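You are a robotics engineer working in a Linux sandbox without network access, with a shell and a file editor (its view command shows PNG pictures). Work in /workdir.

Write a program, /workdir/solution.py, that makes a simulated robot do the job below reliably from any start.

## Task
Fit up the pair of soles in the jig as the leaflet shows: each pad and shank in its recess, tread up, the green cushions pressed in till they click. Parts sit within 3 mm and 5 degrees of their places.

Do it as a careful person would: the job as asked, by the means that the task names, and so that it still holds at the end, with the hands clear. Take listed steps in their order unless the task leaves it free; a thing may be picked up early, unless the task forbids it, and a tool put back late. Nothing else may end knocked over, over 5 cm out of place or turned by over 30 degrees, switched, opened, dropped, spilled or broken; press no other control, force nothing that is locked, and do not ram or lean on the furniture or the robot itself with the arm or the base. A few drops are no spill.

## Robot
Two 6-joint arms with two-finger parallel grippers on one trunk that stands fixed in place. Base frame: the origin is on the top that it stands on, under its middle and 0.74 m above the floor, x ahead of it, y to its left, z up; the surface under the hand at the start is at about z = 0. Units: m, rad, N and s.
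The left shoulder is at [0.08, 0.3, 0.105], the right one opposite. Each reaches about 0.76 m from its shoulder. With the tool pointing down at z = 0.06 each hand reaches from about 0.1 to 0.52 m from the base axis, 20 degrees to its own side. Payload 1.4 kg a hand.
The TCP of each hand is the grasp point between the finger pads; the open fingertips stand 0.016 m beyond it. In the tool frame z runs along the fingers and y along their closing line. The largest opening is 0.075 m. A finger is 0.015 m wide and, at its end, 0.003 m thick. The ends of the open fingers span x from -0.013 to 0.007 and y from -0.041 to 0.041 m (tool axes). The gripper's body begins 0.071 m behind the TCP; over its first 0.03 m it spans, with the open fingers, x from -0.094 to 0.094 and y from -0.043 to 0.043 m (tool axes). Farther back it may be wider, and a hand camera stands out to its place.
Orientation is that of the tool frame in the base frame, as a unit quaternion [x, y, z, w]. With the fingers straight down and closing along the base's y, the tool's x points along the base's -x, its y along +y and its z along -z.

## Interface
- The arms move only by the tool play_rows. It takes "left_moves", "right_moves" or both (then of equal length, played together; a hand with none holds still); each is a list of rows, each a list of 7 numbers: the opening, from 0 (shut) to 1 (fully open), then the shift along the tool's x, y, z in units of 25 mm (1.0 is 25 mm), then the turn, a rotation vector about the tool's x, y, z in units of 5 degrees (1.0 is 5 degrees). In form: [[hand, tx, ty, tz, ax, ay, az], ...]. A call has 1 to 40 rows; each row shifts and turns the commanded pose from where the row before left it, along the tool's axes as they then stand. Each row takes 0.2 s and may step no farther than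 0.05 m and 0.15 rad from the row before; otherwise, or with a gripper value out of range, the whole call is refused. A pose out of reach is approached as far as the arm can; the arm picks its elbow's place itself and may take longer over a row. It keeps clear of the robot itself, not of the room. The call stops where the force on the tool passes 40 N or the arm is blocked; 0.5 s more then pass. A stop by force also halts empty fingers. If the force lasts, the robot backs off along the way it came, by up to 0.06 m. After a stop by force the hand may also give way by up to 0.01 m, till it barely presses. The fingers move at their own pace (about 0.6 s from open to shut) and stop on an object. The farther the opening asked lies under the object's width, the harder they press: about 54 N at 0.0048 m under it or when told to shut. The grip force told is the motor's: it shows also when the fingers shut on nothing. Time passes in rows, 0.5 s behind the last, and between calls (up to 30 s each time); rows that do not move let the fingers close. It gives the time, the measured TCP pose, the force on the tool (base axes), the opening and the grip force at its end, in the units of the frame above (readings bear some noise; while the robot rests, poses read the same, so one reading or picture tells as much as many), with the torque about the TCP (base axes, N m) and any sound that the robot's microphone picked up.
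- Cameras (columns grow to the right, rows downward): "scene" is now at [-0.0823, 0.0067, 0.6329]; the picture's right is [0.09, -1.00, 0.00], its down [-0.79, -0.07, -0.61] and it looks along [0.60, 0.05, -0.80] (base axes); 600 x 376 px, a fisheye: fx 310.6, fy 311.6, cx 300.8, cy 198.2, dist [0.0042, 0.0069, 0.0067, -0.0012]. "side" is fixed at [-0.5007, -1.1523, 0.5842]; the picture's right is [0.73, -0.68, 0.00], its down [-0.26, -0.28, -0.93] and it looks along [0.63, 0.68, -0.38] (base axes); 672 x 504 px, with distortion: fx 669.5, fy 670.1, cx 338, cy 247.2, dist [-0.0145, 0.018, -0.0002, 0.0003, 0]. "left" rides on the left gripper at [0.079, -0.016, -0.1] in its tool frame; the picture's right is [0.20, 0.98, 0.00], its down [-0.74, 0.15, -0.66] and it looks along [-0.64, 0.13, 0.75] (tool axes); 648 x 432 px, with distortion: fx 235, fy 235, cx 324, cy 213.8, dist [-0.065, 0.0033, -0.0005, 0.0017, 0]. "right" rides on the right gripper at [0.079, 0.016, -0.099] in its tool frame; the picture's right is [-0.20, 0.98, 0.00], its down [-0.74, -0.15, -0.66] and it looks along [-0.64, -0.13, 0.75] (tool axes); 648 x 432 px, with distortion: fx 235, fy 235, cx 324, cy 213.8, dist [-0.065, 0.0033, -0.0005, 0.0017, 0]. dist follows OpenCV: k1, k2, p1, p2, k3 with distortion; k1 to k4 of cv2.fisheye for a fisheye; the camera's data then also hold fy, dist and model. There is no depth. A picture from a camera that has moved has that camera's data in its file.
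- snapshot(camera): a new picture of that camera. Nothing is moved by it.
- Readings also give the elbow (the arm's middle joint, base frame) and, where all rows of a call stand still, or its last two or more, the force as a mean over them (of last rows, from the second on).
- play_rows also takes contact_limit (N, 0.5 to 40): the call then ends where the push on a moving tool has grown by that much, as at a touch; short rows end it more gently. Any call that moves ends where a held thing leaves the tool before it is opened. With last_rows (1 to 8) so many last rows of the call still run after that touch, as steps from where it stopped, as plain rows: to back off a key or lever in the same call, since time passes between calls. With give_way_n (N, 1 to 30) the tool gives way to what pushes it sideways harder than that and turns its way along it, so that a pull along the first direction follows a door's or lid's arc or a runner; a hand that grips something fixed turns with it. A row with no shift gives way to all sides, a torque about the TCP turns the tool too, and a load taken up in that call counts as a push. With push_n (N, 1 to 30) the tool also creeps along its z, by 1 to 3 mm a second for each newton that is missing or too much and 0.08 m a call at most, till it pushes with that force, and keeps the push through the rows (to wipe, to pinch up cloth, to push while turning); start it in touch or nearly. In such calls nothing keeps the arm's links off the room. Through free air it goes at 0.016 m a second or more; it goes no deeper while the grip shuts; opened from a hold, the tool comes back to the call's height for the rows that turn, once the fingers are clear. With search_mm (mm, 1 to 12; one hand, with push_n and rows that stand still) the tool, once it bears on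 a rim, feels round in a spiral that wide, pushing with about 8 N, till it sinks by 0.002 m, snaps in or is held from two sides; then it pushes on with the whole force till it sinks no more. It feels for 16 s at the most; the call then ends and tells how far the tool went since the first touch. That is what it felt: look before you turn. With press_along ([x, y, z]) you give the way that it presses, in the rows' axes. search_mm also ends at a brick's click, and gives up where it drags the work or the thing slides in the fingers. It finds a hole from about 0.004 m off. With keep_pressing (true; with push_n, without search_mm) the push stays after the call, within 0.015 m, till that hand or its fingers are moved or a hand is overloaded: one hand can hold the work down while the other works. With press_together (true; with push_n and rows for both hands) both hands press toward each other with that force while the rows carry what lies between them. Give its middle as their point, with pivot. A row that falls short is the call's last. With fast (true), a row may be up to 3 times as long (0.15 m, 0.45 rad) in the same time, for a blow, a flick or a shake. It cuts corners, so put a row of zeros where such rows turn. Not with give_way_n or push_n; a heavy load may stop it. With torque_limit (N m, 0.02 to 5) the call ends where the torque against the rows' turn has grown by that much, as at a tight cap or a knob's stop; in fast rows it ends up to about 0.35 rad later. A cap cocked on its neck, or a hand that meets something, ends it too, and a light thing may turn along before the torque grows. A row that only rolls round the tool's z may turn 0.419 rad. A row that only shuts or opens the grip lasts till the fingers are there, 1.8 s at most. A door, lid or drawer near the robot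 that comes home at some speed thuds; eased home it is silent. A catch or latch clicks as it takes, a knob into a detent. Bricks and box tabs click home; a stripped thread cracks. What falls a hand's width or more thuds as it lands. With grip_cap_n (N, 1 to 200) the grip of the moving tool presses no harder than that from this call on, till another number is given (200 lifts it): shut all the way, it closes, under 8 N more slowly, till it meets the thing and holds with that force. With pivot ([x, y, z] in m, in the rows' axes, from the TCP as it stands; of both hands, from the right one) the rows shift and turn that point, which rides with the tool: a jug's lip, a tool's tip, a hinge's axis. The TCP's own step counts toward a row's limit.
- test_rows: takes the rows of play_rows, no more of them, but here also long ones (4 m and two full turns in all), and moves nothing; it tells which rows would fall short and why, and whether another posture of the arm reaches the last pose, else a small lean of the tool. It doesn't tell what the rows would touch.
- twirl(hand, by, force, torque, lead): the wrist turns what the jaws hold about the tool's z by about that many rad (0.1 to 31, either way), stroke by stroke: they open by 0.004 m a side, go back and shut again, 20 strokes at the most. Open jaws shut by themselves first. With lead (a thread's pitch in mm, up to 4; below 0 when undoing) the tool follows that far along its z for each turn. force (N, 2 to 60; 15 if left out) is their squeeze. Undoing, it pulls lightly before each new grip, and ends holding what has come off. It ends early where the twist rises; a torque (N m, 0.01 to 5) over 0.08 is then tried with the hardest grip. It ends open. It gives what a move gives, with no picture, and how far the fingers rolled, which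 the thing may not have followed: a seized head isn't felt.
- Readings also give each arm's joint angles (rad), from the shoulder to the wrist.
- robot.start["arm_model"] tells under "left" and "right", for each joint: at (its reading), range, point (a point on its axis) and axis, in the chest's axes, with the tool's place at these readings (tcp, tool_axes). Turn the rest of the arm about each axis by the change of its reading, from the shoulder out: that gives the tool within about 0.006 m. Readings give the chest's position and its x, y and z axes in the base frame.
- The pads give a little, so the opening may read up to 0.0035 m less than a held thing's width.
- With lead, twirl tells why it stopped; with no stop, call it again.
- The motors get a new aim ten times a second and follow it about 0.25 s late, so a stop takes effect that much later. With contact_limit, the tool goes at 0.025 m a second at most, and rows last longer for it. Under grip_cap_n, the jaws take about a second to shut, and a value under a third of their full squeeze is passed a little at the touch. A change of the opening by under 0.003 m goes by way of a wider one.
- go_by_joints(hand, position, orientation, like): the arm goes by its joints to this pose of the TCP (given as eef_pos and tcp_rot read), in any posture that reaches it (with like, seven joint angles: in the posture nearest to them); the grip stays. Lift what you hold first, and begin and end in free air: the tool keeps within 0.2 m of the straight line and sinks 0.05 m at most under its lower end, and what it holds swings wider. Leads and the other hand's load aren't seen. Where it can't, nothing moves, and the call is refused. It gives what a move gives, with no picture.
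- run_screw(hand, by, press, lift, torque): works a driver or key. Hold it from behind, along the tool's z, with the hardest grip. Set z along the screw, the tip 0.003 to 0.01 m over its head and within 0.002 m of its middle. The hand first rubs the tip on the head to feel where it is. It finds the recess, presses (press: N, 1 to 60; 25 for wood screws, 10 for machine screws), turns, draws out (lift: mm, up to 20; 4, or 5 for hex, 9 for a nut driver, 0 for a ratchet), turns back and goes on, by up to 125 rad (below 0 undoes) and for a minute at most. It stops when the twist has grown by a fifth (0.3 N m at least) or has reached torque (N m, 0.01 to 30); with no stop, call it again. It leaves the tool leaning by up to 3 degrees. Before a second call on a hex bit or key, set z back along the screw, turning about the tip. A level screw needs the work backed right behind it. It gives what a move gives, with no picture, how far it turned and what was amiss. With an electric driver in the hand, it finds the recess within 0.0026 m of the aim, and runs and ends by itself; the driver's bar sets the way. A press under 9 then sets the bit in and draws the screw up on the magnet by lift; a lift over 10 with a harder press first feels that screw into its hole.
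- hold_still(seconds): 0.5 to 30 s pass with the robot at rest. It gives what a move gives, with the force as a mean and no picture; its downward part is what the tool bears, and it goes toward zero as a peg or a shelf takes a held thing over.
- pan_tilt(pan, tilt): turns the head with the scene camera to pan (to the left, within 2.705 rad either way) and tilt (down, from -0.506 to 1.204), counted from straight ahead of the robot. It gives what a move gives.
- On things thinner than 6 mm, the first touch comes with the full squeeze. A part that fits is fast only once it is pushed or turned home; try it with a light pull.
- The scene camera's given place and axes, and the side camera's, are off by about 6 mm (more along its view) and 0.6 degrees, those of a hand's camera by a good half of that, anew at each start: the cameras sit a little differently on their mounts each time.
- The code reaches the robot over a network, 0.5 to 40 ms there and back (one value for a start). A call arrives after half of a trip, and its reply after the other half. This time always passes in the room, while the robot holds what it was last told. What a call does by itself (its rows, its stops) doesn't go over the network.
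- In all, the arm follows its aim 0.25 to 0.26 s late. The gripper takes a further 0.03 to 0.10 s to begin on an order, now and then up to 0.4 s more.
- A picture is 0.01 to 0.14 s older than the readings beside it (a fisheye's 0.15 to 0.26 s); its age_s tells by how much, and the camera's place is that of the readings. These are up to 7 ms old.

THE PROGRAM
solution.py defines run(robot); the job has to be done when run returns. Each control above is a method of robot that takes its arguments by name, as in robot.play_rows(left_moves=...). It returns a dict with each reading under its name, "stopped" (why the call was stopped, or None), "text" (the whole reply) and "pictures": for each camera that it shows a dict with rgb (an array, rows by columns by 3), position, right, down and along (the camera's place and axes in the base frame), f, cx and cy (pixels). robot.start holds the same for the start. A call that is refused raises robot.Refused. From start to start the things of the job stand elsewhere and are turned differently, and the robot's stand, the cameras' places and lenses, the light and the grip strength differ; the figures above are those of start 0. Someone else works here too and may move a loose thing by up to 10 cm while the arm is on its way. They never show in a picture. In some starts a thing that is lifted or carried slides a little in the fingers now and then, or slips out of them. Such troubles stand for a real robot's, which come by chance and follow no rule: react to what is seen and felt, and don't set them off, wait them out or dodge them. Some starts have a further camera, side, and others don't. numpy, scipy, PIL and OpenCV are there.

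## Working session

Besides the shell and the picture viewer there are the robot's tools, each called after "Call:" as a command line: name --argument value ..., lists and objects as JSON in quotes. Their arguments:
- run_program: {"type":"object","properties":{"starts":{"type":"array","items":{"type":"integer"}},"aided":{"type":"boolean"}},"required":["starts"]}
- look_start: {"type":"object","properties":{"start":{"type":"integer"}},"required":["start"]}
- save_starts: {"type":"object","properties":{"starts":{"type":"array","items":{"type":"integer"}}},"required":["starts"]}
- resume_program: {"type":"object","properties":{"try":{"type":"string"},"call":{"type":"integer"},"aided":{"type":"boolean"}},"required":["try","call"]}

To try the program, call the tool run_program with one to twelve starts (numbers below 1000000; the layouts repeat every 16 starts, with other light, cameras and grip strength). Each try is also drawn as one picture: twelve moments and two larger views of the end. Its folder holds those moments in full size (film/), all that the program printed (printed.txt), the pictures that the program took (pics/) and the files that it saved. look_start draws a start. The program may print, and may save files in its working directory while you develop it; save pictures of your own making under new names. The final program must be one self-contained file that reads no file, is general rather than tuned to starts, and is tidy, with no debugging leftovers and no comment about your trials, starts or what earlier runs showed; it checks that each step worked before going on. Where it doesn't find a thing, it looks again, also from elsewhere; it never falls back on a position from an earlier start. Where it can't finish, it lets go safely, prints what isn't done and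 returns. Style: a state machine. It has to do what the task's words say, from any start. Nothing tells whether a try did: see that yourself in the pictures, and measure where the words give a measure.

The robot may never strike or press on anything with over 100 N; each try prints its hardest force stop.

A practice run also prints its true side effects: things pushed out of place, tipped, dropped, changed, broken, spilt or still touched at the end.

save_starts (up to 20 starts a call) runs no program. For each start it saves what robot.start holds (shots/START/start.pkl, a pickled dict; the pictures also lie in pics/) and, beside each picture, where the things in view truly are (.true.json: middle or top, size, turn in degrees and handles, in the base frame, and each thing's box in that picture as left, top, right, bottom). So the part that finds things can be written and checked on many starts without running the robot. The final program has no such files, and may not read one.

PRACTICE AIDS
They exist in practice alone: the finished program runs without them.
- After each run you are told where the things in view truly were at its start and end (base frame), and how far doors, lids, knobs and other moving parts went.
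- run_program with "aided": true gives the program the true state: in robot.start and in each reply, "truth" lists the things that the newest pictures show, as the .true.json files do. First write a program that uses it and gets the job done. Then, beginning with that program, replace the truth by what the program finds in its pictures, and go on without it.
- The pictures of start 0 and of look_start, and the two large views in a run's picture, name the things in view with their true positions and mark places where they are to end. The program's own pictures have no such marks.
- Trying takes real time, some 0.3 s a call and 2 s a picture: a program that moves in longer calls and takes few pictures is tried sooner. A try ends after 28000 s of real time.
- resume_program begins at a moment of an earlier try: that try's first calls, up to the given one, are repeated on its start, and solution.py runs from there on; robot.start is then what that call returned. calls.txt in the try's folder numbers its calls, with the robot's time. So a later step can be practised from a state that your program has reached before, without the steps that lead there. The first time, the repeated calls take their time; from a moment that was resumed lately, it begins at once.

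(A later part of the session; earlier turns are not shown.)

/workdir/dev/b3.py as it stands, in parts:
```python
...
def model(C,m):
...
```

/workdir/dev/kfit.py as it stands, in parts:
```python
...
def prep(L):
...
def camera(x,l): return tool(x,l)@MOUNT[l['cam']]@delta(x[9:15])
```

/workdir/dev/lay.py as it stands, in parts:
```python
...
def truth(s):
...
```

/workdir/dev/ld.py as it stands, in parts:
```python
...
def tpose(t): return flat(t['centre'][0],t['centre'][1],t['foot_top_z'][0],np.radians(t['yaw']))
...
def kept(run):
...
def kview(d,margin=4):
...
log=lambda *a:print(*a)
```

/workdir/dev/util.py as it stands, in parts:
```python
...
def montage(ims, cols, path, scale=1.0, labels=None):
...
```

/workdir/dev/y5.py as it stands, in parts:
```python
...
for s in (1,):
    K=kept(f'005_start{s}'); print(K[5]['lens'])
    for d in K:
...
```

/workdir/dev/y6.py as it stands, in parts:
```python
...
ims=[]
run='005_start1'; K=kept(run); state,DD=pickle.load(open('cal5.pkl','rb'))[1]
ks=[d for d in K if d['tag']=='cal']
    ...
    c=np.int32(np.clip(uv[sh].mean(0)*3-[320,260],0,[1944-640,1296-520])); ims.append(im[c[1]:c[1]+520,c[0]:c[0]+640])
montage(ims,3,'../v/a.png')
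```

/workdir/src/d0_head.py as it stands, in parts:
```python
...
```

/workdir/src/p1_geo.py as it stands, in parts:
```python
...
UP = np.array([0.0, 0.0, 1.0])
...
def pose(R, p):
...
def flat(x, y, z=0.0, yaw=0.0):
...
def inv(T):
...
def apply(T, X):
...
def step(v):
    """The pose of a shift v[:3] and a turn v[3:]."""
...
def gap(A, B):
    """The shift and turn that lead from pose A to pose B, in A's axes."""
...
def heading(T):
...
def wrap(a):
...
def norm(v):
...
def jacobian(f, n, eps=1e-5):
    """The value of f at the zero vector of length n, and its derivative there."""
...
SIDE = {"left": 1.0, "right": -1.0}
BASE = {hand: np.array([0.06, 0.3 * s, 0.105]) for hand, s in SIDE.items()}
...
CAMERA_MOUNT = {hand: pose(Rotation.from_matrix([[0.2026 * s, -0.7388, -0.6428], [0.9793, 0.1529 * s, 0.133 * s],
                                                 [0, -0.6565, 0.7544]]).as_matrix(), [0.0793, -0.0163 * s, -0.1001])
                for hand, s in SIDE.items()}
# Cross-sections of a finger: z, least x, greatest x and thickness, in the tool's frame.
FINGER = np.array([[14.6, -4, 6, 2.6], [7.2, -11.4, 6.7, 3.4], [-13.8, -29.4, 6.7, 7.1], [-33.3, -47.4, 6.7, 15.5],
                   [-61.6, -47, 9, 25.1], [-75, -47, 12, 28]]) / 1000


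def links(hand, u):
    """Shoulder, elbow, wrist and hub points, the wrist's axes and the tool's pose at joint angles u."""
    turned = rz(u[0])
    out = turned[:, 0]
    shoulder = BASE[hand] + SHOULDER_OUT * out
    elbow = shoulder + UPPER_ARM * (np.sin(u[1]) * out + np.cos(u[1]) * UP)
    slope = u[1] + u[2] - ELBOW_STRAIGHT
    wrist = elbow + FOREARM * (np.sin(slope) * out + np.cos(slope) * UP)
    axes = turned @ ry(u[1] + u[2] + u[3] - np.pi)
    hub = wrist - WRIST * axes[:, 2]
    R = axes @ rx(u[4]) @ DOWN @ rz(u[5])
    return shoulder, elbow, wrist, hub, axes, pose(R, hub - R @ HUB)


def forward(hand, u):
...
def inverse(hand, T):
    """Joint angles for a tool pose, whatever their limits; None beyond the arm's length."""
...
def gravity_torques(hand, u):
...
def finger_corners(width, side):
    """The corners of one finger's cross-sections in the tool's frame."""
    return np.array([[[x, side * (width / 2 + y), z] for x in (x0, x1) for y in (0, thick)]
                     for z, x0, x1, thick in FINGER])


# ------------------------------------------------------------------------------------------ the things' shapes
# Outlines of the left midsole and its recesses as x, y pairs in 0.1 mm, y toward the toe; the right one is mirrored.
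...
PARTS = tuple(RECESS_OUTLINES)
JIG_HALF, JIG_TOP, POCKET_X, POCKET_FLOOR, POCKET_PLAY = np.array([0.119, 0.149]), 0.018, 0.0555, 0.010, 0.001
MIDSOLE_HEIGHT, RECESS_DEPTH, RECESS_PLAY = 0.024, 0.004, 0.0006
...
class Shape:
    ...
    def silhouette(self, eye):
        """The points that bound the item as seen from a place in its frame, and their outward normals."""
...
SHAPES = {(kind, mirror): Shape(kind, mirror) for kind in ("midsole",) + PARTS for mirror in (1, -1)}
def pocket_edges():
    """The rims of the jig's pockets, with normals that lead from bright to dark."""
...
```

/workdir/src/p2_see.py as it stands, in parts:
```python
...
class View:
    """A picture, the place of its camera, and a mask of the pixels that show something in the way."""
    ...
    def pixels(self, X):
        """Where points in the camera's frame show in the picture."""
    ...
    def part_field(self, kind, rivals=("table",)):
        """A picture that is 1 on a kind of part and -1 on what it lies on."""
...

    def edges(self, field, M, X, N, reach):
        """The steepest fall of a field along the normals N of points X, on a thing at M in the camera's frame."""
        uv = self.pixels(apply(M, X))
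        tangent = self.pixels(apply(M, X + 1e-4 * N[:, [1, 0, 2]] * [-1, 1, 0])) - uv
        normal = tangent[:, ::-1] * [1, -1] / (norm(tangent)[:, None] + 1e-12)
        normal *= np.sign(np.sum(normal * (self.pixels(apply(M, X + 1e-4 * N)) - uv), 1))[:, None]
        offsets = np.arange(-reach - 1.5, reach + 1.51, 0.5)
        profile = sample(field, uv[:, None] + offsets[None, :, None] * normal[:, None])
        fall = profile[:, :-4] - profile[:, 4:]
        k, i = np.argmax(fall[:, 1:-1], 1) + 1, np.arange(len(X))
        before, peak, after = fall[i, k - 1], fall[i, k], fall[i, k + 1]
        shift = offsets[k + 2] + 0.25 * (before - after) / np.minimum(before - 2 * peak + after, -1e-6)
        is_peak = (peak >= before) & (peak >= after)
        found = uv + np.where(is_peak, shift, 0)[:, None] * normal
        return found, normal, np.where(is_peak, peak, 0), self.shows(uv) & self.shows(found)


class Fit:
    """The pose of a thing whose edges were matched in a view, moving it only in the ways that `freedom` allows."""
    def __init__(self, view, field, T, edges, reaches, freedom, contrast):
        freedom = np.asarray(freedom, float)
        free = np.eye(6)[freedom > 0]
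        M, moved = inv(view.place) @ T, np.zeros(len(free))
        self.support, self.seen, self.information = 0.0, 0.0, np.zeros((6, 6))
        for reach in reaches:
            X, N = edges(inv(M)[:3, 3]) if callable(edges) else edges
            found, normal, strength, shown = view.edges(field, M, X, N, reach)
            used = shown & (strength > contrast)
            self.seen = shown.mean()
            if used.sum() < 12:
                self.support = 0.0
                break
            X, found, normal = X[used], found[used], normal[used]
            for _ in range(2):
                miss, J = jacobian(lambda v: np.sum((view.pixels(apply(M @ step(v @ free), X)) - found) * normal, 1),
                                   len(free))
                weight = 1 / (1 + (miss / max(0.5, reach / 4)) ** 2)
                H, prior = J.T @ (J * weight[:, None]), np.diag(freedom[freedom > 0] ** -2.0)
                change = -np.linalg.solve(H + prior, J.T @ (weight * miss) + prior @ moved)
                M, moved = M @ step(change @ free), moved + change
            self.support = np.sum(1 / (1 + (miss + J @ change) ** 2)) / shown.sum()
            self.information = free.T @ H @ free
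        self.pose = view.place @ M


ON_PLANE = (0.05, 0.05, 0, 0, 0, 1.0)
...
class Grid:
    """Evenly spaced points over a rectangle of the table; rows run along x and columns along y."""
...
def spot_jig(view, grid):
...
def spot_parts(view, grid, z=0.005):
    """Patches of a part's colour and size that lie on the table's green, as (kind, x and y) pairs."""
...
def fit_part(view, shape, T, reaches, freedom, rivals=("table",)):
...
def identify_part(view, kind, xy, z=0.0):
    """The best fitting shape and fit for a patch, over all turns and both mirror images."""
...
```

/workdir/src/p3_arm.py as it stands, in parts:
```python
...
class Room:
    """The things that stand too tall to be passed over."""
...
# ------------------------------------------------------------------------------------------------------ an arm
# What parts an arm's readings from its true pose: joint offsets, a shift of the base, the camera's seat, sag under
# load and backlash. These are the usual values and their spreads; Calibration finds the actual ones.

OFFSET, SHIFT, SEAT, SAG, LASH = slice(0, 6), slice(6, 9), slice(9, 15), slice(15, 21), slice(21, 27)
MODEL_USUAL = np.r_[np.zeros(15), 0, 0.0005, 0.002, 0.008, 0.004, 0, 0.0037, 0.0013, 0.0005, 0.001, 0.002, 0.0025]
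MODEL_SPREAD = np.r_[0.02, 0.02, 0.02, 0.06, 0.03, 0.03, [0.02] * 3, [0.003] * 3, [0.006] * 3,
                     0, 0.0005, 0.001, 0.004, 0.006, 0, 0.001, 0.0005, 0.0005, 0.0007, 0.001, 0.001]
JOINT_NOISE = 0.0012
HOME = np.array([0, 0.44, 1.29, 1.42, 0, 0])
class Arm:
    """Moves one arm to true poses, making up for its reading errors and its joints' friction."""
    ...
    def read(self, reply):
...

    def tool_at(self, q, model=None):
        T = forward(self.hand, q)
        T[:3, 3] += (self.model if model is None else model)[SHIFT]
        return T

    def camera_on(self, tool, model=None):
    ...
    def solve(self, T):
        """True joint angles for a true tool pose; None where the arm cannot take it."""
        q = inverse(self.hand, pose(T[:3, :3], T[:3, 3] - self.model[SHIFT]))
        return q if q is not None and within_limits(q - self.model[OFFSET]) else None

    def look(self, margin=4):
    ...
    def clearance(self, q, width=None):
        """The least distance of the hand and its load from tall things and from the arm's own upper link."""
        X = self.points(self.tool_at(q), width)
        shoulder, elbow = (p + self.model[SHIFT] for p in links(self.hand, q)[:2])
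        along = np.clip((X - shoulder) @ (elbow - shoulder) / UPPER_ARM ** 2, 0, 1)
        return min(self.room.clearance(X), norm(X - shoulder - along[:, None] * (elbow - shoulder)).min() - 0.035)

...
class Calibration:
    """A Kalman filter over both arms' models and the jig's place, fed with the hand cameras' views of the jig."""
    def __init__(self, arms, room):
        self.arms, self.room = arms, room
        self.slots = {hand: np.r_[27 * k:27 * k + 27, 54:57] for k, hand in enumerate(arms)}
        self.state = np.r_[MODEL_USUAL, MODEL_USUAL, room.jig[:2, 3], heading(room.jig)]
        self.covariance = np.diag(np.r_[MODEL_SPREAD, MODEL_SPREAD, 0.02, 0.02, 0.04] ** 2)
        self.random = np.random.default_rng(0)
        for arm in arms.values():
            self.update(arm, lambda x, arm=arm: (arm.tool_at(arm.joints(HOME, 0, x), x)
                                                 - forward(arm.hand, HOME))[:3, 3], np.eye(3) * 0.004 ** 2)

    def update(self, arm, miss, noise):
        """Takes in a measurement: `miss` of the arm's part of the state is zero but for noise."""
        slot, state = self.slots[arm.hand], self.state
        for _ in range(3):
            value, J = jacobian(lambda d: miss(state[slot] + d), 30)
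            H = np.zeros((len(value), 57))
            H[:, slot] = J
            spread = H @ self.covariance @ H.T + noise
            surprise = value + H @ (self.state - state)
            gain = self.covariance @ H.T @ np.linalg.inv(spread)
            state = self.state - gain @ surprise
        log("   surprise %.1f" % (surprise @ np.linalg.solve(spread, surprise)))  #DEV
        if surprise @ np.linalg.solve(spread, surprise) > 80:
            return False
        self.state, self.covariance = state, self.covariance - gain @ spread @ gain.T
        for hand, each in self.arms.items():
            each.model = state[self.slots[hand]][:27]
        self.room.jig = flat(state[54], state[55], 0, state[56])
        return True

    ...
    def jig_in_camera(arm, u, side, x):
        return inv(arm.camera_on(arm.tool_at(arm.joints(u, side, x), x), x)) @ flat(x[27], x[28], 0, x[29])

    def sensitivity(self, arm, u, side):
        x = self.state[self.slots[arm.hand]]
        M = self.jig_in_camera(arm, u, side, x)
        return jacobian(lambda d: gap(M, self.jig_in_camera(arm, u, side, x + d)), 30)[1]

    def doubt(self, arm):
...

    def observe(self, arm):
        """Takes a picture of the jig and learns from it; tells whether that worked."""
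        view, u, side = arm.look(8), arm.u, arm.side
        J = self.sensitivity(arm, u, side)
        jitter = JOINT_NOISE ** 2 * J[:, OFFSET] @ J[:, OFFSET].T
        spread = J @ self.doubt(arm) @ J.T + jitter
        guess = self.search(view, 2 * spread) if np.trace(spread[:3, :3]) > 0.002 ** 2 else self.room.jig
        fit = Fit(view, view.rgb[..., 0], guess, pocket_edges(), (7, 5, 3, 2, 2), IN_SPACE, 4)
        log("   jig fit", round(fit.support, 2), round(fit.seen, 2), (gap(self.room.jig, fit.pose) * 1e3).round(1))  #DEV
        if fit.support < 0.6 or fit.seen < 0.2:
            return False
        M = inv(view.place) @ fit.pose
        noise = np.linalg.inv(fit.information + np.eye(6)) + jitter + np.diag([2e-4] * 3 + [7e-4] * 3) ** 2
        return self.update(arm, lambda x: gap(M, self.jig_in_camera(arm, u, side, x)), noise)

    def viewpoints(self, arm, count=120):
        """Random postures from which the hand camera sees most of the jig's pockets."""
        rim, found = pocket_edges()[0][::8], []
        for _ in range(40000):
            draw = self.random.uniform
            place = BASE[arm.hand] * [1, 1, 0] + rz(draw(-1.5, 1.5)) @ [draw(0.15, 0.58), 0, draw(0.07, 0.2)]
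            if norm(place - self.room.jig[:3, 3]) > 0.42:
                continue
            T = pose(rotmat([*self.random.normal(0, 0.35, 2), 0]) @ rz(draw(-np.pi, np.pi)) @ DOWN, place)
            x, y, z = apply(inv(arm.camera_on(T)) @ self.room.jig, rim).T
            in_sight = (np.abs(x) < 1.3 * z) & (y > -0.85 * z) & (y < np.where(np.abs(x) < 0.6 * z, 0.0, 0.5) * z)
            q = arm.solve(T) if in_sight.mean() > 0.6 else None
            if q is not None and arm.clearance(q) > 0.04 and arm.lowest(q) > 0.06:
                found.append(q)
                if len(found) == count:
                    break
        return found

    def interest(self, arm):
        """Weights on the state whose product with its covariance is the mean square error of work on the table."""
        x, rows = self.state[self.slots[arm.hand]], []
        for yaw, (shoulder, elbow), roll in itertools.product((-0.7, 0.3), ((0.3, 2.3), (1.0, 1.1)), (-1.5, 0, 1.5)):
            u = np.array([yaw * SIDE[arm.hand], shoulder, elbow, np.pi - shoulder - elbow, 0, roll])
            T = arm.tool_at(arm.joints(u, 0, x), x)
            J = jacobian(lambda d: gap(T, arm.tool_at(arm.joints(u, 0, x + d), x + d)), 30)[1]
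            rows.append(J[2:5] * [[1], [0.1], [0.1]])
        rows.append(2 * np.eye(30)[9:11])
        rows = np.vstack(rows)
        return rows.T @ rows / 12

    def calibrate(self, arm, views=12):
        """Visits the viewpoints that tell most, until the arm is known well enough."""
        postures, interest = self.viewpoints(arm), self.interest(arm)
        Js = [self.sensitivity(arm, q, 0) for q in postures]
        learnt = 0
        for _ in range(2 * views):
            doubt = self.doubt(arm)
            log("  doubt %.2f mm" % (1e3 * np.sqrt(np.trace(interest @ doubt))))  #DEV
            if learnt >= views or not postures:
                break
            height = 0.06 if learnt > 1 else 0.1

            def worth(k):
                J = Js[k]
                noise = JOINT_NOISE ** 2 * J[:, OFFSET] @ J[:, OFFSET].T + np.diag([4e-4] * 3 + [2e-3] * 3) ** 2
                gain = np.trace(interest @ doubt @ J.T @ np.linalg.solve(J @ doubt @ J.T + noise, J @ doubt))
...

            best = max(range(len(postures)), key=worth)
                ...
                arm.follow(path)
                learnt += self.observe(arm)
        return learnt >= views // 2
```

View /workdir/v/a.png

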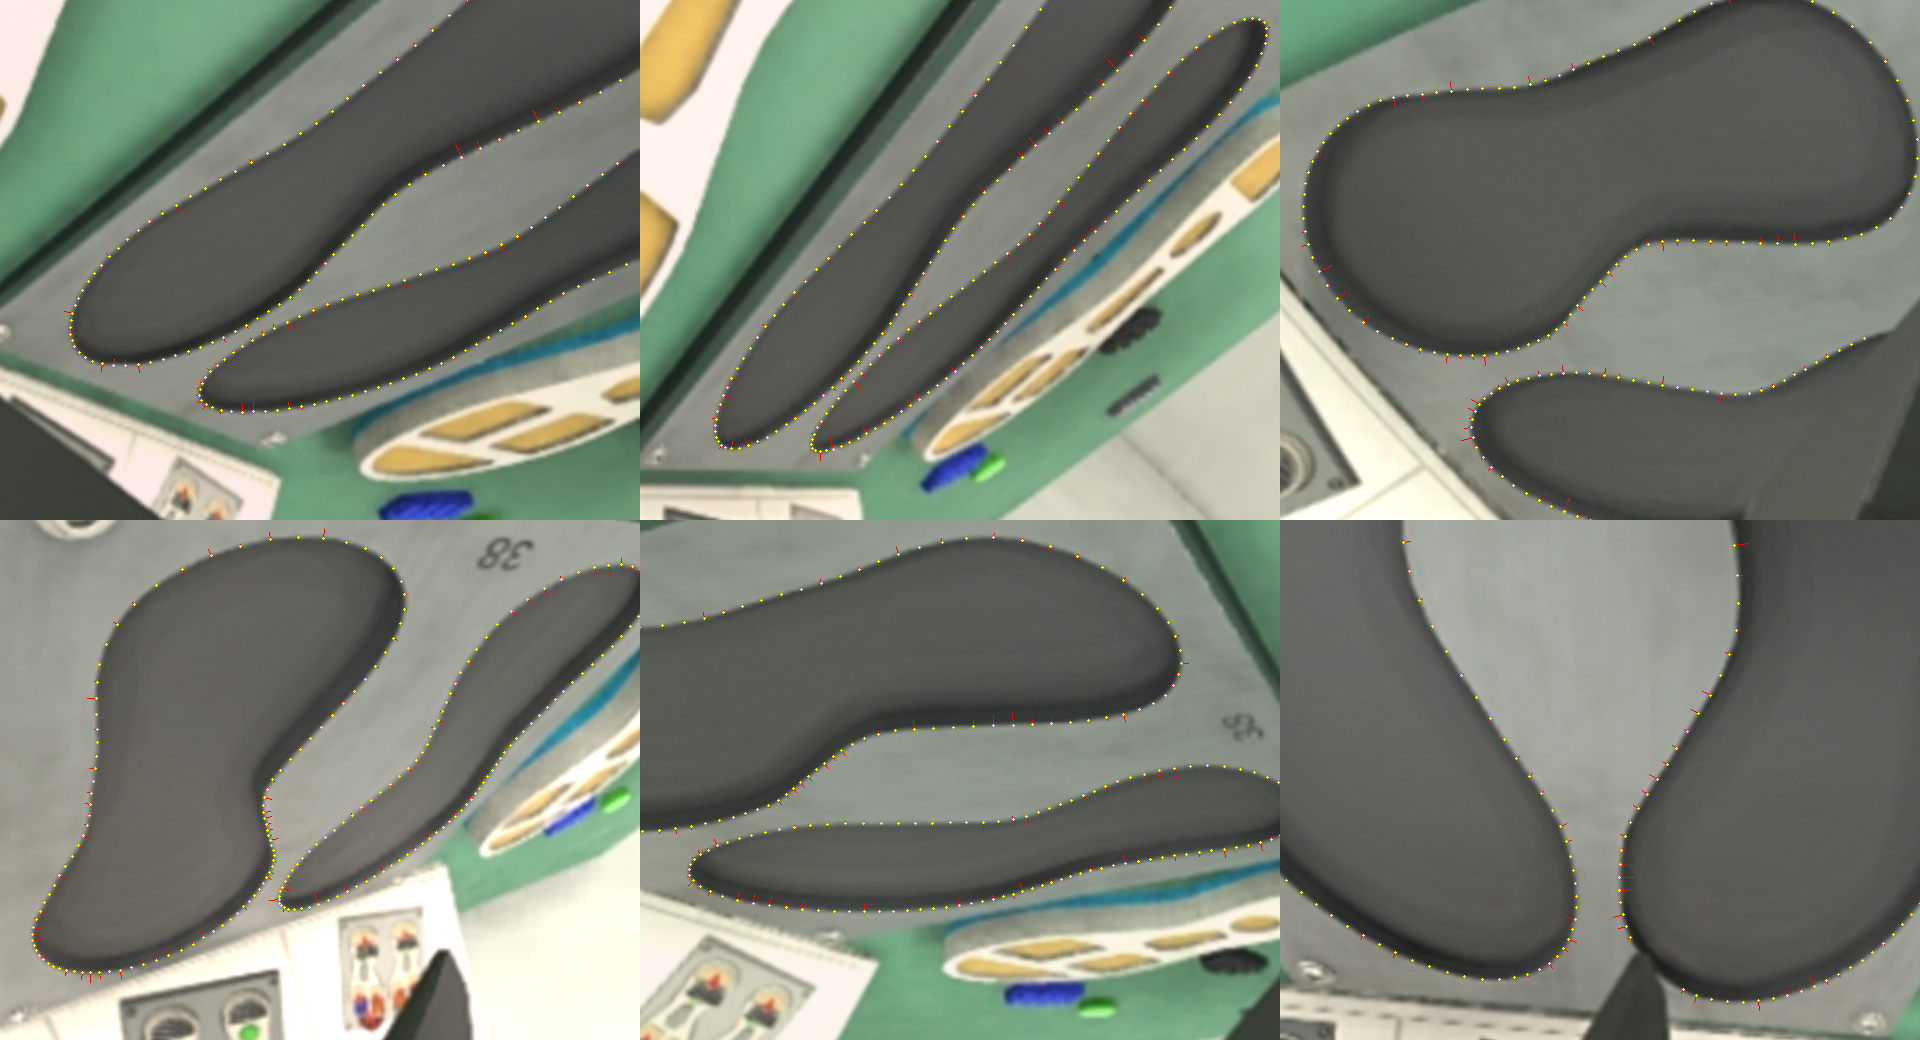

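```bash
cd /workdir/dev; cat > y7.py <<'E'
from ld import *
from scipy.optimize import least_squares
out=pickle.load(open('cal5.pkl','rb'))
def lensed(p,k):
    q=dict(p); q['f']=p['f']+k[0]; q['fy']=p['fy']+k[0]+k[1]; q['cx']=p['cx']+k[2]; q['cy']=p['cy']+k[3]; q['dist']=p['dist']+np.r_[k[4:8],0]; return q
def solve(D,h,jig,on):
    S=np.r_[MODEL_SPREAD,np.array([3,1,4,4,0.01,0.003,0.001,0.001])*on[0],np.array([0.01,0.01])*on[1],np.array([0.02]*6)*on[2],0.0003*on[3],np.array([0.02]*12)*on[4]]; x0=np.r_[MODEL_USUAL,np.zeros(29)]
    def res(x,d,eta):
        u=d['u']; q=u+x[:6]+x[15:21]*d['tq']-x[21:27]*d['side']+eta+x[37:43]*u+x[44:50]*np.sin(2*u)+x[50:56]*np.cos(2*u)
        T=forward(h,q); B=pose(np.eye(3),BASE[h]); T=B@step(np.r_[x[6:9],x[35:37],0])@inv(B)@T; M=inv(T@CAMERA_MOUNT[h]@step(x[9:15]))@jig
        v=d['v']; v.lens=lensed(d['lens'],x[27:35]); return np.sum((v.pixels(apply(M,d['X']+x[43]*d['N']))-d['f'])*d['n'],1)/0.5
    z=np.zeros(len(S)); etas=np.zeros((len(D),6)); z[:27]=(D[0]['model']-MODEL_USUAL)/np.maximum(MODEL_SPREAD,1e-9)
    for it in range(3):
        n=len(S); H=np.eye(n+6*len(D)); g=np.r_[z,etas.ravel()]; cost=g@g; rr=[]
        for k,d in enumerate(D):
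            r,J=jacobian(lambda e:res(x0+(z+e[:n])*S,d,(etas[k]+e[n:])*0.0012),n+6,1e-3); idx=np.r_[:n,n+6*k:n+6*k+6]; w=1/(1+r**2)
            H[np.ix_(idx,idx)]+=J.T@(J*w[:,None]); g[idx]+=J.T@(w*r); cost+=np.sum(np.log1p(r*r)); rr.append(r)
        dz=-np.linalg.solve(H,g); z+=dz[:n]; etas+=dz[n:].reshape(-1,6)
    return x0+z*S,cost/len(D),etas*1.2,np.median(np.abs(np.concatenate(rr)))*0.5
for s,(state,DD) in out.items():
    ks=[d for d in kept(f'005_start{s}') if d['tag']=='cal']; jig=flat(state[54],state[55],0,state[56])
    for d,k in zip(DD,ks):
        v=kview(k); X,N=pocket_edges(); f,n,st,sh=v.edges(v.rgb[...,0],d['M'],X,N,2); ok=sh&(st>4)
        d.update(v=v,lens=v.lens,X=X[ok],N=N[ok],f=f[ok],n=n[ok],tq=gravity_torques(d['hand'],d['u']),model=state[:27] if d['hand']=='left' else state[27:54])
    for h in SIDE:
        D=[d for d in DD if d['hand']==h]; print(s,h,end=' ')
        for on in ((0,0,0,0,0),(1,0,0,0,0),(1,1,0,0,0),(1,0,1,0,0),(1,0,0,1,0),(1,0,0,0,1)):
            x,c,eta,m=solve(D,h,jig,on); print(round(c,1),end=' ')
            if on==(1,0,0,0,0): keepx=(x[27:35].round(3),eta.std(0).round(1),m.round(2))
        print(*keepx)
E
time python y7.py
```

```text
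1 left 45.4 39.5 30.0 38.9 38.1 36.4 [-1.312  0.151 -0.319 -1.565 -0.001  0.    -0.001 -0.   ] [1.  0.8 1.  1.  2.1 1.3] 0.09
1 right 66.7 58.5 24.9 57.0 58.5 52.3 [-0.776  0.596  1.169 -2.523 -0.001  0.    -0.001  0.001] [1.4 2.5 2.3 0.9 3.1 3.3] 0.1
4 left 47.5 42.9 31.5 41.4 36.0 38.0 [-0.938 -0.005 -1.265 -2.182  0.001 -0.    -0.    -0.   ] [1.7 1.7 1.1 0.6 1.6 1.5] 0.11
4 right 75.0 62.5 41.3 53.2 58.0 52.3 [-2.232  1.066 -0.875 -3.104  0.    -0.    -0.    -0.   ] [1.8 1.4 1.  1.5 2.3 2.3] 0.13
6 left 47.9 42.8 21.3 39.8 42.8 34.7 [-0.687  0.333 -0.494 -2.868 -0.001  0.    -0.     0.   ] [2.1 1.9 1.7 1.  2.1 2.1] 0.1
6 right 64.5 50.2 41.5 48.5 44.3 46.3 [-2.587  0.628 -0.341 -2.444 -0.001  0.    -0.     0.   ] [1.3 0.7 1.4 0.9 1.8 1.9] 0.11
12 left 52.1 47.6 37.3 46.5 40.2 44.2 [-1.271  0.061 -0.683 -1.927 -0.001  0.    -0.    -0.   ] [1.5 1.5 1.1 0.5 1.5 1.5] 0.11
12 right 61.4 50.2 38.8 47.5 46.6 45.1 [-2.517  0.439 -1.922 -1.566  0.001 -0.     0.    -0.001] [1.2 0.8 1.  0.9 2.2 2.5] 0.11
real	1m6.530s
user	1m51.385s
sys	0m8.260s
```

```bash
cd /workdir/dev; python - <<'E'
s=open('y7.py').read()
s=s.replace("((0,0,0,0,0),(1,0,0,0,0),(1,1,0,0,0),(1,0,1,0,0),(1,0,0,1,0),(1,0,0,0,1))","((0,1,0,0,0),(1,1,0,0,0),(0,1,0,1,0),(1,1,0,1,0),(1,1,1,1,0),(1,1,0,1,1))")
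s=s.replace("if on==(1,0,0,0,0): keepx=(x[27:35].round(3),eta.std(0).round(1),m.round(2))","if on==(1,1,0,1,0): keepx=('lens',x[27:31].round(1),'tilt',(x[35:37]*1e3).round(1),'grow',(x[43]*1e3).round(2),eta.std(0).round(1),'\\n',(x[:27]*1e3).round(1))")
open('y7.py','w').write(s)
E
python y7.py
```

```text
1 left 30.2 30.0 29.1 28.9 28.3 26.9 lens [-0.1 -0.1 -0.4  0.2] tilt [ -5.  -12.9] grow -0.05 [1.1 0.4 0.7 0.8 1.3 0.8] 
 [ -2.7   0.1  -3.8 -84.5  59.  -94.8 -19.6  -4.7   0.3   2.2  -1.1  11.3  -1.2   2.8  -4.3   0.    0.6   1.6   5.3  12.6   0.    2.9   1.2   0.7   0.2   1.6   2.2]
1 right 25.5 24.9 25.5 24.9 24.5 23.7 lens [-0.5  0.3 -0.2 -0.5] tilt [ -1.8 -19.5] grow -0.01 [0.5 0.6 0.4 0.7 0.8 0.7] 
 [ 1.7  8.3 -8.5 19.4  6.6 -5.2  5.3 -1.9 -2.7  0.   1.1 -2.1 -4.2  2.4  1.8  0.   0.7  1.3  9.  13.7  0.   3.3  1.1  0.8  0.7  2.6  2. ]
4 left 35.5 31.5 27.8 24.3 23.9 23.5 lens [-1.3 -0.  -0.9 -1.1] tilt [  4.2 -15.5] grow 0.18 [0.7 0.3 0.3 0.4 0.8 0.6] 
 [-10.9   3.9 -11.1   2.5  35.3  41.2   1.   -5.2  -2.6   2.2  -2.1  -2.4  -1.3  -3.2  -1.9   0.    0.5   1.7   5.    9.8   0.    3.5   1.1   0.8   0.4   1.2   2.2]
4 right 44.0 41.3 38.6 36.6 33.2 32.4 lens [-1.1  0.1 -0.2 -0.9] tilt [  1.  -20.8] grow 0.09 [1.3 1.1 1.  0.8 1.3 1. ] 
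 [  0.9  -2.2  -8.6  65.7 -20.6  20.2  14.8   1.3  -6.3   1.1   1.7   9.2  -4.5  -1.1  -0.3   0.    1.7   1.   12.   14.1   0.    3.3   1.5   0.4   0.9   3.    0.8]
6 left 22.3 21.3 22.3 21.2 21.0 20.6 lens [-0.9  0.3 -0.1 -1.4] tilt [  5.8 -23.8] grow 0.02 [0.3 0.2 0.4 0.4 0.5 0.4] 
 [-15.9  11.6 -12.   23.6  63.6  28.1   3.5  -6.8  -3.8  -0.9  -0.   -4.7   5.8  -4.3  -1.5   0.    0.4   1.3   3.9   9.1   0.    4.2   1.1   0.3   0.8   2.1   2.1]
6 right 45.1 41.5 37.9 35.3 33.4 32.9 lens [-1.4  0.3  0.1 -0.8] tilt [ -3.1 -15.1] grow 0.11 [0.9 0.4 0.8 1.1 0.7 1.1] 
 [-10.9   1.2   3.5  17.3  53.3  -7.5   7.   -5.3  -1.7  -0.6  -3.4  -3.3   4.6  -2.8  -2.7   0.    0.7   0.7  11.   11.8   0.    3.2   1.2   0.9   0.9   1.4   2.2]
12 left 41.1 37.3 32.8 29.6 29.2 29.0 lens [-1.7  0.1 -0.  -1.3] tilt [  3.2 -15.5] grow 0.22 [0.3 0.4 0.4 0.3 0.4 0.5] 
 [ 0.4  2.2 -2.9  9.5 12.5 30.8  2.5 -5.  -1.9 -0.4 -0.   0.5  1.  -3.6 -1.2  0.   0.8  1.6  3.4  6.2  0.   3.6  1.2  0.7  1.1  2.5  1.3]
12 right 41.9 38.8 34.7 33.7 32.6 32.4 lens [-0.8  0.2 -0.7 -0.3] tilt [ -3.2 -16.7] grow 0.09 [0.6 0.2 0.6 0.9 0.8 1. ] 
 [-7.5  1.5 -0.2 -4.4 32.6 10.8  0.7 -3.4 -1.9 -1.4 -2.9  4.1 -3.1  1.3  2.6  0.   0.9  1.1  6.4 13.5  0.   3.   1.2  0.8  1.1  1.5  1.9]
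```

```bash
cd /workdir/src; python - <<'E'
import re
def sub(f,a,b,n=1):
    s=open(f).read(); assert s.count(a)>=1,(f,a); open(f,'w').write(s.replace(a,b))
sub('p1_geo.py','''# Cross-sections of a finger: z, least x, greatest x and thickness, in the tool's frame.
FINGER = np.array([[14.6, -4, 6, 2.6], [7.2, -11.4, 6.7, 3.4], [-13.8, -29.4, 6.7, 7.1], [-33.3, -47.4, 6.7, 15.5],
                   [-61.6, -47, 9, 25.1], [-75, -47, 12, 28]]) / 1000''','''# Cross-sections of a finger in the tool's frame: z, the range of x, and the range of y beyond half the opening.
FINGER = np.array([[14.2, -4.2, 6, 0.2, 2.6], [7.2, -11.4, 6.7, 0.1, 3.4], [-13.8, -29.4, 6.7, 0.9, 7.1],
                   [-33.3, -47.4, 6.7, 2.2, 15.5], [-61.6, -47, 9, 2, 25.1], [-75, -47, 12, 2, 28]]) / 1000''')
sub('p1_geo.py','''    return np.array([[[x, side * (width / 2 + y), z] for x in (x0, x1) for y in (0, thick)]
                     for z, x0, x1, thick in FINGER])
''','''    return np.array([[[x, side * (width / 2 + y), z] for x in (x0, x1) for y in (y0, y1)]
                     for z, x0, x1, y0, y1 in FINGER])


def finger_edges(width):
    """The lines that bound the open fingers in the hand camera: points, inward normals and tangents."""
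    lines = []
    for side in (-1, 1):
        corners = finger_corners(width, side)
        lines += [(corners[0, 2], corners[0, 3], [0, 0, -1], 12)]
        lines += [(corners[k, c], corners[k + 1, c], [0, way * side, 0], 10)
                  for k in range(3) for c, way in ((0, 1), (3, -1))]
    rows = [np.r_[a + (b - a) * t, normal, (b - a) / norm(b - a)]
            for a, b, normal, count in lines for t in np.linspace(0.25, 0.75, count)]
    return np.hsplit(np.array(rows), 3)
''')
sub('p1_geo.py','POCKET_FLOOR, POCKET_PLAY = np.array([0.119, 0.149]), 0.018, 0.0555, 0.010, 0.001','POCKET_FLOOR, POCKET_PLAY = np.array([0.119, 0.149]), 0.018, 0.0555, 0.010, 0.0009')
sub('p2_see.py','''    def edges(self, field, M, X, N, reach):''','''    def edges(self, field, M, reach, X, N, along=None):''')
sub('p2_see.py','''        tangent = self.pixels(apply(M, X + 1e-4 * N[:, [1, 0, 2]] * [-1, 1, 0])) - uv''','''        tangent = self.pixels(apply(M, X + 1e-4 * (np.cross(UP, N) if along is None else along))) - uv''')
sub('p2_see.py','''            X, N = edges(inv(M)[:3, 3]) if callable(edges) else edges
            found, normal, strength, shown = view.edges(field, M, X, N, reach)''','''            X, *directions = edges(inv(M)[:3, 3]) if callable(edges) else edges
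            found, normal, strength, shown = view.edges(field, M, reach, X, *directions)''')
sub('p3_arm.py','''# What parts an arm's readings from its true pose: joint offsets, a shift of the base, the camera's seat, sag under
# load and backlash. These are the usual values and their spreads; Calibration finds the actual ones.

OFFSET, SHIFT, SEAT, SAG, LASH = slice(0, 6), slice(6, 9), slice(9, 15), slice(15, 21), slice(21, 27)
MODEL_USUAL = np.r_[np.zeros(15), 0, 0.0005, 0.002, 0.008, 0.004, 0, 0.0037, 0.0013, 0.0005, 0.001, 0.002, 0.0025]
MODEL_SPREAD = np.r_[0.02, 0.02, 0.02, 0.06, 0.03, 0.03, [0.02] * 3, [0.003] * 3, [0.006] * 3,
                     0, 0.0005, 0.001, 0.004, 0.006, 0, 0.001, 0.0005, 0.0005, 0.0007, 0.001, 0.001]
JOINT_NOISE = 0.0012''','''# What parts an arm's readings from its true pose: joint offsets, the seats of its base and of its camera, sag under
# load and backlash. These are the usual values and their spreads; Calibration finds the actual ones.

OFFSET, FOOT, SEAT, SAG, LASH = (slice(k, k + 6) for k in range(0, 30, 6))
MODEL_USUAL = np.r_[np.zeros(10), -0.012, np.zeros(7),
                    0, 0.0008, 0.0014, 0.007, 0.011, 0, 0.0034, 0.0012, 0.0007, 0.0008, 0.002, 0.002]
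MODEL_SPREAD = np.r_[0.015, 0.015, 0.015, 0.06, 0.045, 0.045, 0.02, 0.02, 0.02, 0.008, 0.012, 0,
                     0.003, 0.003, 0.006, 0.006, 0.006, 0.006,
                     0, 0.0005, 0.0006, 0.004, 0.005, 0, 0.0007, 0.0003, 0.0003, 0.0005, 0.0008, 0.0008]
JOINT_NOISE = 0.001''')
sub('p3_arm.py','''    def tool_at(self, q, model=None):
        T = forward(self.hand, q)
        T[:3, 3] += (self.model if model is None else model)[SHIFT]
        return T
''','''    def foot(self, model=None):
        """The motion that takes the arm from where it is read to stand to where it stands."""
        T = step((self.model if model is None else model)[FOOT])
        T[:3, 3] += BASE[self.hand] - T[:3, :3] @ BASE[self.hand]
        return T

    def tool_at(self, q, model=None):
        return self.foot(model) @ forward(self.hand, q)
''')
sub('p3_arm.py','inverse(self.hand, pose(T[:3, :3], T[:3, 3] - self.model[SHIFT]))','inverse(self.hand, inv(self.foot()) @ T)')
sub('p3_arm.py','shoulder, elbow = (p + self.model[SHIFT] for p in links(self.hand, q)[:2])','shoulder, elbow = apply(self.foot(), np.array(links(self.hand, q)[:2]))')
s=open('p3_arm.py').read()
s=s.replace('np.r_[27 * k:27 * k + 27, 54:57]','np.r_[30 * k:30 * k + 30, 60:63]').replace('d), 30)','d), 33)').replace('d)), 30)','d)), 33)').replace('len(value), 57','len(value), 63').replace('[:27]','[:30]').replace('flat(state[54], state[55], 0, state[56])','flat(state[60], state[61], 0, state[62])').replace('flat(x[27], x[28], 0, x[29])','flat(x[30], x[31], 0, x[32])').replace('2 * np.eye(30)[9:11]','np.eye(33)[12:14]')
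s=s.replace('''    def observe(self, arm):
        """Takes a picture of the jig and learns from it; tells whether that worked."""
        view, u, side = arm.look(8), arm.u, arm.side
''','''    def observe_fingers(self, arm, views):
        """Learns the camera's seat from the fingers, which stand out in the mean of several pictures."""
        view = View(views[0].lens, arm.camera_on(np.eye(4)))
        mean = np.mean([each.rgb[..., 1] for each in views], 0)
        fit = Fit(view, mean, np.eye(4), finger_edges(arm.width), (7, 4, 2, 2), (0.004,) * 3 + (0.004,) * 3, 4)
        M = inv(view.place) @ fit.pose
        log("   fingers", round(fit.support, 2), (gap(np.eye(4), fit.pose) * 1e3).round(1))  #DEV
        noise = np.linalg.inv(fit.information / 4 + np.eye(6)) + np.diag([3e-4] * 3 + [1e-2] * 3) ** 2
        return fit.support > 0.6 and self.update(arm, lambda x: gap(M, inv(arm.camera_on(np.eye(4), x))), noise)

    def observe(self, arm, view):
        """Learns from a picture of the jig; tells whether that worked."""
        u, side = arm.u, arm.side
''')
s=s.replace('''        learnt = 0
        for _ in range(2 * views):''','''        learnt, taken = 0, []
        for _ in range(2 * views):''').replace('''                learnt += self.observe(arm)
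''','''                taken.append(arm.look(8))
                learnt += self.observe(arm, taken[-1])
                if len(taken) == 6:
                    self.observe_fingers(arm, taken)
''')
s=s.replace('''            x, y, z = apply(inv(arm.camera_on(T)) @ self.room.jig, rim).T
            in_sight = (np.abs(x) < 1.3 * z) & (y > -0.85 * z) & (y < np.where(np.abs(x) < 0.6 * z, 0.0, 0.5) * z)
''','''            x, y, z = apply(inv(arm.camera_on(T)) @ self.room.jig, rim).T
            in_sight = (np.abs(x) < 1.3 * z) & (y > -0.85 * z) & (y < np.where(np.abs(x) < 0.6 * z, 0.0, 0.5) * z)
''')
open('p3_arm.py','w').write(s)
E
grep -n "30)\|SHIFT" p3_arm.py; cd ../dev; cat > y8.py <<'E'
from ld import *
import ld
for s in (1,4,6,12):
    run=f'005_start{s}'; K=kept(run); st=pickle.load(open(f'../shots/{s}/start.pkl','rb')); T=truth(s)
    class R: start=st
    room=Room(); v=kview(K[1]); _,room.jig=spot_jig(v,Grid((0.1,-0.55),(0.62,0.55),0.006)); arms={h:Arm(R,h,room) for h in SIDE}
    L=[]; ld.log=lambda *a:L.append(a); cal=Calibration(arms,room); taken={h:[] for h in SIDE}
    for d in K[3:]:
        a=arms[d['hand']]; a.u=d['u']; a.side=d['side']; a.width=d['width']; d['tool']=a.tool; d['place']=a.camera_on(a.tool); v=kview(d,8); t=taken[a.hand]
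        if d['tag']=='cal':
            L.clear(); cal.observe(a,v); t.append(v); print(L[-1][0].split()[-1],end=' ')
            if len(t)==12:
                print(); print((a.model[SEAT]*1e3).round(1)); L.clear(); cal.observe_fingers(a,t[:6]); print(L,(a.model[SEAT]*1e3).round(1),1e3*np.sqrt(np.trace(cal.interest(a)@cal.doubt(a))))
        else:
            w=d['tag'].split(); kind=' '.join(w[1:-2]); xy=np.array(w[-2:],float)
            sp=[x for x in spot_parts(v,Grid(xy-0.1,xy+0.1,0.0015)) if x[0]==kind]
            if sp:
                sh,f=identify_part(v,kind,sp[0][1]); tt=min(T,key=lambda t:norm(f.pose[:2,3]-t['centre'][:2]))
                f2=fit_part(v,sh,f.pose,(3,2,2),(0.05,0.05,0.05,0,0,1))
                print('   ',sh.name,'|',tt['name'],((f.pose[:2,3]-tt['centre'][:2])*1e3).round(1),np.degrees(wrap(heading(f.pose)-np.radians(tt['yaw']))).round(1),round(f.support,2),'z',(f2.pose[2,3]*1e3).round(1),round(f2.support,2))
E
python y8.py
```

```text
10.0 6.4 0.3 1.9 2.0 2.5 fit 2.1 5.9 12.4 3.8 4.8 
[ 2.6 -1.1 11.1 -1.   2.8 -1.8]
[('   fingers', np.float64(0.91), array([-0.3, -0.3,  1.1, -0.5, -0.1, -0.9])), ('   surprise 2.4',)] [ 2.7 -0.9 10.8 -1.   2.2 -1.2] 0.8469192769261444
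11.9     right toe pad | right toe pad [ 4.  -3.3] 0.3 0.91 z -1.0 0.92
0.4 0.9 1.7 1.4 1.9 2.3 1.3 3.2 0.5 4.2 0.4 2.2 
[ 0.1  1.7 -2.5 -5.6  2.5  2. ]
[('   fingers', np.float64(0.93), array([-0.6, -0.1,  1.4,  0.1, -0.5,  1.3])), ('   surprise 3.5',)] [ 0.2  1.8 -2.8 -5.5  2.   2.7] 0.6649441108270775
2.4 0.9     left toe pad | left toe pad [1.9 0.4] 0.1 0.92 z -0.5 0.92
    right outer pad | right outer pad [ 2.8 -0.3] -0.2 0.92 z 1.0 0.93
2.8 4.2 2.6 2.3 3.8 1.8 1.5 1.1 2.0 4.3 0.6 2.5 
[ 2.7 -1.5 -3.3 -3.4 -1.7 -2.3]
[('   fingers', np.float64(0.94), array([-0.2, -0.2,  0.2,  1.2, -1. , -3. ])), ('   surprise 0.2',)] [ 2.9 -1.5 -3.3 -3.4 -2.2 -1.7] 0.9500565166415079
    right toe pad | right toe pad [ 2.1 -1.6] 0.4 0.92 z 1.0 0.93
    right inner pad | right inner pad [ 2.6 -1.4] 1.1 0.82 z 2.9 0.9
2.4 2.4 3.6 2.7 8.1 7.7 0.6 5.2 18.0 6.4 8.8 10.6 
[ 1.3  2.   8.1 -6.5 -1.2 -0.9]
[('   fingers', np.float64(0.97), array([-0.5, -0.2,  1.7,  1.4, -0.2, -0.6])), ('   surprise 5.7',)] [ 1.6  2.1  7.8 -6.6 -2.4  0.4] 0.6188271899355902
    right outer pad | right outer pad [ 2.  -0.3] -0.5 0.91 z 1.1 0.94
4.4 1.7 2.6 1.1 0.1 0.9 1.2 0.5 0.5 4.4 2.6 0.9 
[-0.7  0.8 -5.4  3.  -3.7 -2.1]
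[('   fingers', np.float64(0.94), array([-0.2, -0.1,  0.6, -1. , -0.3, -0.2])), ('   surprise 0.6',)] [-0.7  0.9 -5.6  3.  -3.8 -2. ] 1.0130121631203646
    right inner pad | right inner pad [ 1.3 -1.1] 1.9 0.82 z 3.2 0.89
    left outer pad | left outer pad [ 1.5 -2.3] 0.2 0.94 z 0.9 0.95
    left heel pad | heel pad [ 1.6 -0.3] 0.1 0.9 z -1.4 0.93
1.5 2.6 3.6 4.4 1.5 6.1 6.0 3.5 4.3 2.5 3.8 3.2 
[-0.5 -3.1 -4.1  2.8 -3.6 -2.9]
[('   fingers', np.float64(0.96), array([-0.2,  0. ,  0.7, -0.2, -1.5,  1.6])), ('   surprise 0.7',)] [-0.5 -3.  -4.2  2.9 -3.6 -2.9] 0.606052766720085
    left toe pad | left toe pad [ 4.1 -4.1] 1.0 0.92 z 1.2 0.94
    right toe pad | right toe pad [ 1.6 -0.5] 0.5 0.88 z 1.1 0.89
    left inner pad | left inner pad [ 4.3 -0.5] 0.8 0.74 z 4.1 0.85
0.4 1.8 0.5 2.4 1.3 1.5 1.6 2.4 1.3 1.0 1.9 1.9 
[-0.3  0.2 -0.6 -1.4 -2.9 -1.5]
[('   fingers', np.float64(0.96), array([-0.4, -0.2,  0.9,  0.3, -0.3, -1. ])), ('   surprise 1.5',)] [-0.2  0.3 -0.9 -1.5 -3.4 -1. ] 0.9000670881086645
    left cushion | heel cushion [ 0.3 -0.5] -31.4 0.81 z -15.2 0.84
    right toe pad | right toe pad [ 2.5 -2.2] 0.1 0.94 z 0.7 0.94
    right inner pad | right inner pad [ 1.5 -2.2] 1.0 0.78 z 3.4 0.89
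1.5 1.1 1.1 0.8 0.9 2.0 6.3 4.2 1.2 3.8 3.7 4.0 
[-1.  -2.8  3.7 -4.1  2.4  3.1]
[('   fingers', np.float64(0.96), array([-0.3, -0.1,  0.7,  2.1, -0.4, -0.9])), ('   surprise 1.1',)] [-0.8 -2.7  3.5 -4.2  1.7  4. ] 0.6462375036644291
    left shank | left midsole [-102.2   17.5] 16.2 0.25 z -14.4 0.27
```

```bash
cd /workdir/src; python - <<'E'
import re
s=open('p3_arm.py').read()
a=s.index('    def observe_fingers'); b=s.index('    def observe(self')
s=s[:a]+s[b:]
s=s.replace('''    def observe(self, arm, view):
        """Learns from a picture of the jig; tells whether that worked."""
        u, side = arm.u, arm.side
''','''    def observe(self, arm):
        """Takes a picture of the jig and learns from it; tells whether that worked."""
        view, u, side = arm.look(8), arm.u, arm.side
''').replace("learnt, taken = 0, []","learnt = 0").replace('''                taken.append(arm.look(8))
                learnt += self.observe(arm, taken[-1])
                if len(taken) == 6:
                    self.observe_fingers(arm, taken)
''','''                learnt += self.observe(arm)
''')
open('p3_arm.py','w').write(s)
s=open('p1_geo.py').read()
a=s.index('def finger_edges'); b=s.index('# ------------------------------------------------------------------------------------------ the things')
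s=s[:a]+s[b:]
a=s.index('FINGER = '); b=s.index('def links')
s=s[:a]+'''FINGER = np.array([[15.4, -4.5, 5.6, 0.2, 2.6], [8.2, -11.7, 6.4, 0.1, 3.4], [-12.8, -29.7, 6.4, 0.9, 7.1],
                   [-32.3, -47.7, 6.4, 2.2, 15.5], [-60.6, -47, 9, 2, 25.1], [-74, -47, 12, 2, 28]]) / 1000


'''+s[b:]
open('p1_geo.py','w').write(s)
s=open('p2_see.py').read()
s=s.replace("def edges(self, field, M, reach, X, N, along=None)","def edges(self, field, M, reach, X, N)").replace("(np.cross(UP, N) if along is None else along)","np.cross(UP, N)").replace("X, *directions = edges","X, N = edges").replace("reach, X, *directions)","reach, X, N)")
open('p2_see.py','w').write(s)
E
cd ../dev; cat > y9.py <<'E'
from ld import *
import ld
ld.log=lambda *a:None; P=[]
for s in (1,4,6,12):
    run=f'005_start{s}'; K=kept(run); st=pickle.load(open(f'../shots/{s}/start.pkl','rb')); T=truth(s)
    class R: start=st
    room=Room(); v=kview(K[1]); _,room.jig=spot_jig(v,Grid((0.1,-0.55),(0.62,0.55),0.006)); arms={h:Arm(R,h,room) for h in SIDE}; cal=Calibration(arms,room)
    for d in K[3:]:
        a=arms[d['hand']]; a.u=d['u']; a.side=d['side']; a.width=d['width']; d['tool']=a.tool; d['place']=a.camera_on(a.tool); v=kview(d,8); a.look=lambda m:v
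        if d['tag']=='cal': cal.observe(a)
        else:
            w=d['tag'].split(); kind=' '.join(w[1:-2]); xy=np.array(w[-2:],float); tt=min(T,key=lambda t:norm(xy-t['centre'][:2]))
            if kind in tt['name']: P.append((d,kind,-1 if 'right' in tt['name'] else 1,tpose(tt)))
# start 0 part views
from kfit import prep,camera,tool as ktool
L=pickle.load(open('../runs/004_start0/log.pkl','rb')); prep(L); g=pickle.load(open('m2.pkl','rb'))[0]; T=truth(0)
for l in L:
    if l['tag'].startswith('part'):
        xy=np.array(l['tag'].split()[1:],float); tt=min(T,key=lambda t:norm(xy-t['centre'][:2])); b=0 if l['cam']=='left' else 31; x=g[b:b+27]
        d=dict(lens={k:v for k,v in l['pic'].items() if k!='rgb'},png=cv2.imencode('.png',l['pic']['rgb'])[1],place=camera(x,l),tool=ktool(x,l),width=0.075)
        P.append((d,[k for k in PARTS if k in tt['name']][0],-1 if 'right' in tt['name'] else 1,tpose(tt)))
pickle.dump(P,open('parts.pkl','wb'))
E
python y9.py; cat > y10.py <<'E'
from ld import *
import collections
P=pickle.load(open('parts.pkl','rb')); ims=collections.defaultdict(list); S=collections.defaultdict(list)
for d,kind,m,T in P:
    v=kview(d); sh=SHAPES[kind,m]; f=fit_part(v,sh,T,(7,5,3,2,2),ON_PLANE); f2=fit_part(v,sh,f.pose,(3,2,2),(0.05,0.05,0.05,0,0,1))
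    if f.seen<0.8: continue
    S[kind].append([f.support,f2.pose[2,3]*1e3,np.degrees(wrap(heading(f.pose)-heading(T)))])
    M=inv(v.place)@f.pose; X,N=sh.silhouette(inv(M)[:3,3]); fl=v.part_field(kind); q,n,st,ok=v.edges(fl,M,2,X,N); uv=v.pixels(apply(M,X)); c=uv.mean(0); r=np.abs(uv-c).max()+8; k=120/r
    A=np.array([[k,0,120-k*c[0]],[0,k,120-k*c[1]]]); im=cv2.warpAffine(np.uint8(np.clip(v.rgb,0,255)),A,(240,240),flags=cv2.INTER_CUBIC)
    for p,col in [(p,(255,255,255)) for p in uv[::2]]+[(p,(255,0,255)) for p in q[1::2]]: cv2.circle(im,tuple(np.int32((A@[*p,1])*16)),14,col,-1,shift=4)
    ims[kind].append(im)
for k,a in S.items(): a=np.array(a); print(k,len(a),a.mean(0),a.std(0))
montage(sum([(a+a+a)[:7] for a in ims.values()],[]),7,'../v/a.png')
E
python y10.py
```

```text
toe pad 14 [0.7722 1.409  0.4728] [0.2276 1.3114 0.3759]
outer pad 12 [ 0.762   2.4066 -0.1187] [0.1004 0.9974 0.426 ]
inner pad 13 [0.7675 2.1232 0.6203] [0.0428 1.1727 0.5053]
heel pad 8 [ 0.7288 -1.2154  0.6967] [0.1008 2.1981 2.2466]
cushion 8 [0.8652 2.8973 5.4519] [ 0.0567  4.1958 22.2317]
shank 7 [0.4464 4.605  2.2198] [0.0677 1.2181 2.0501]
```

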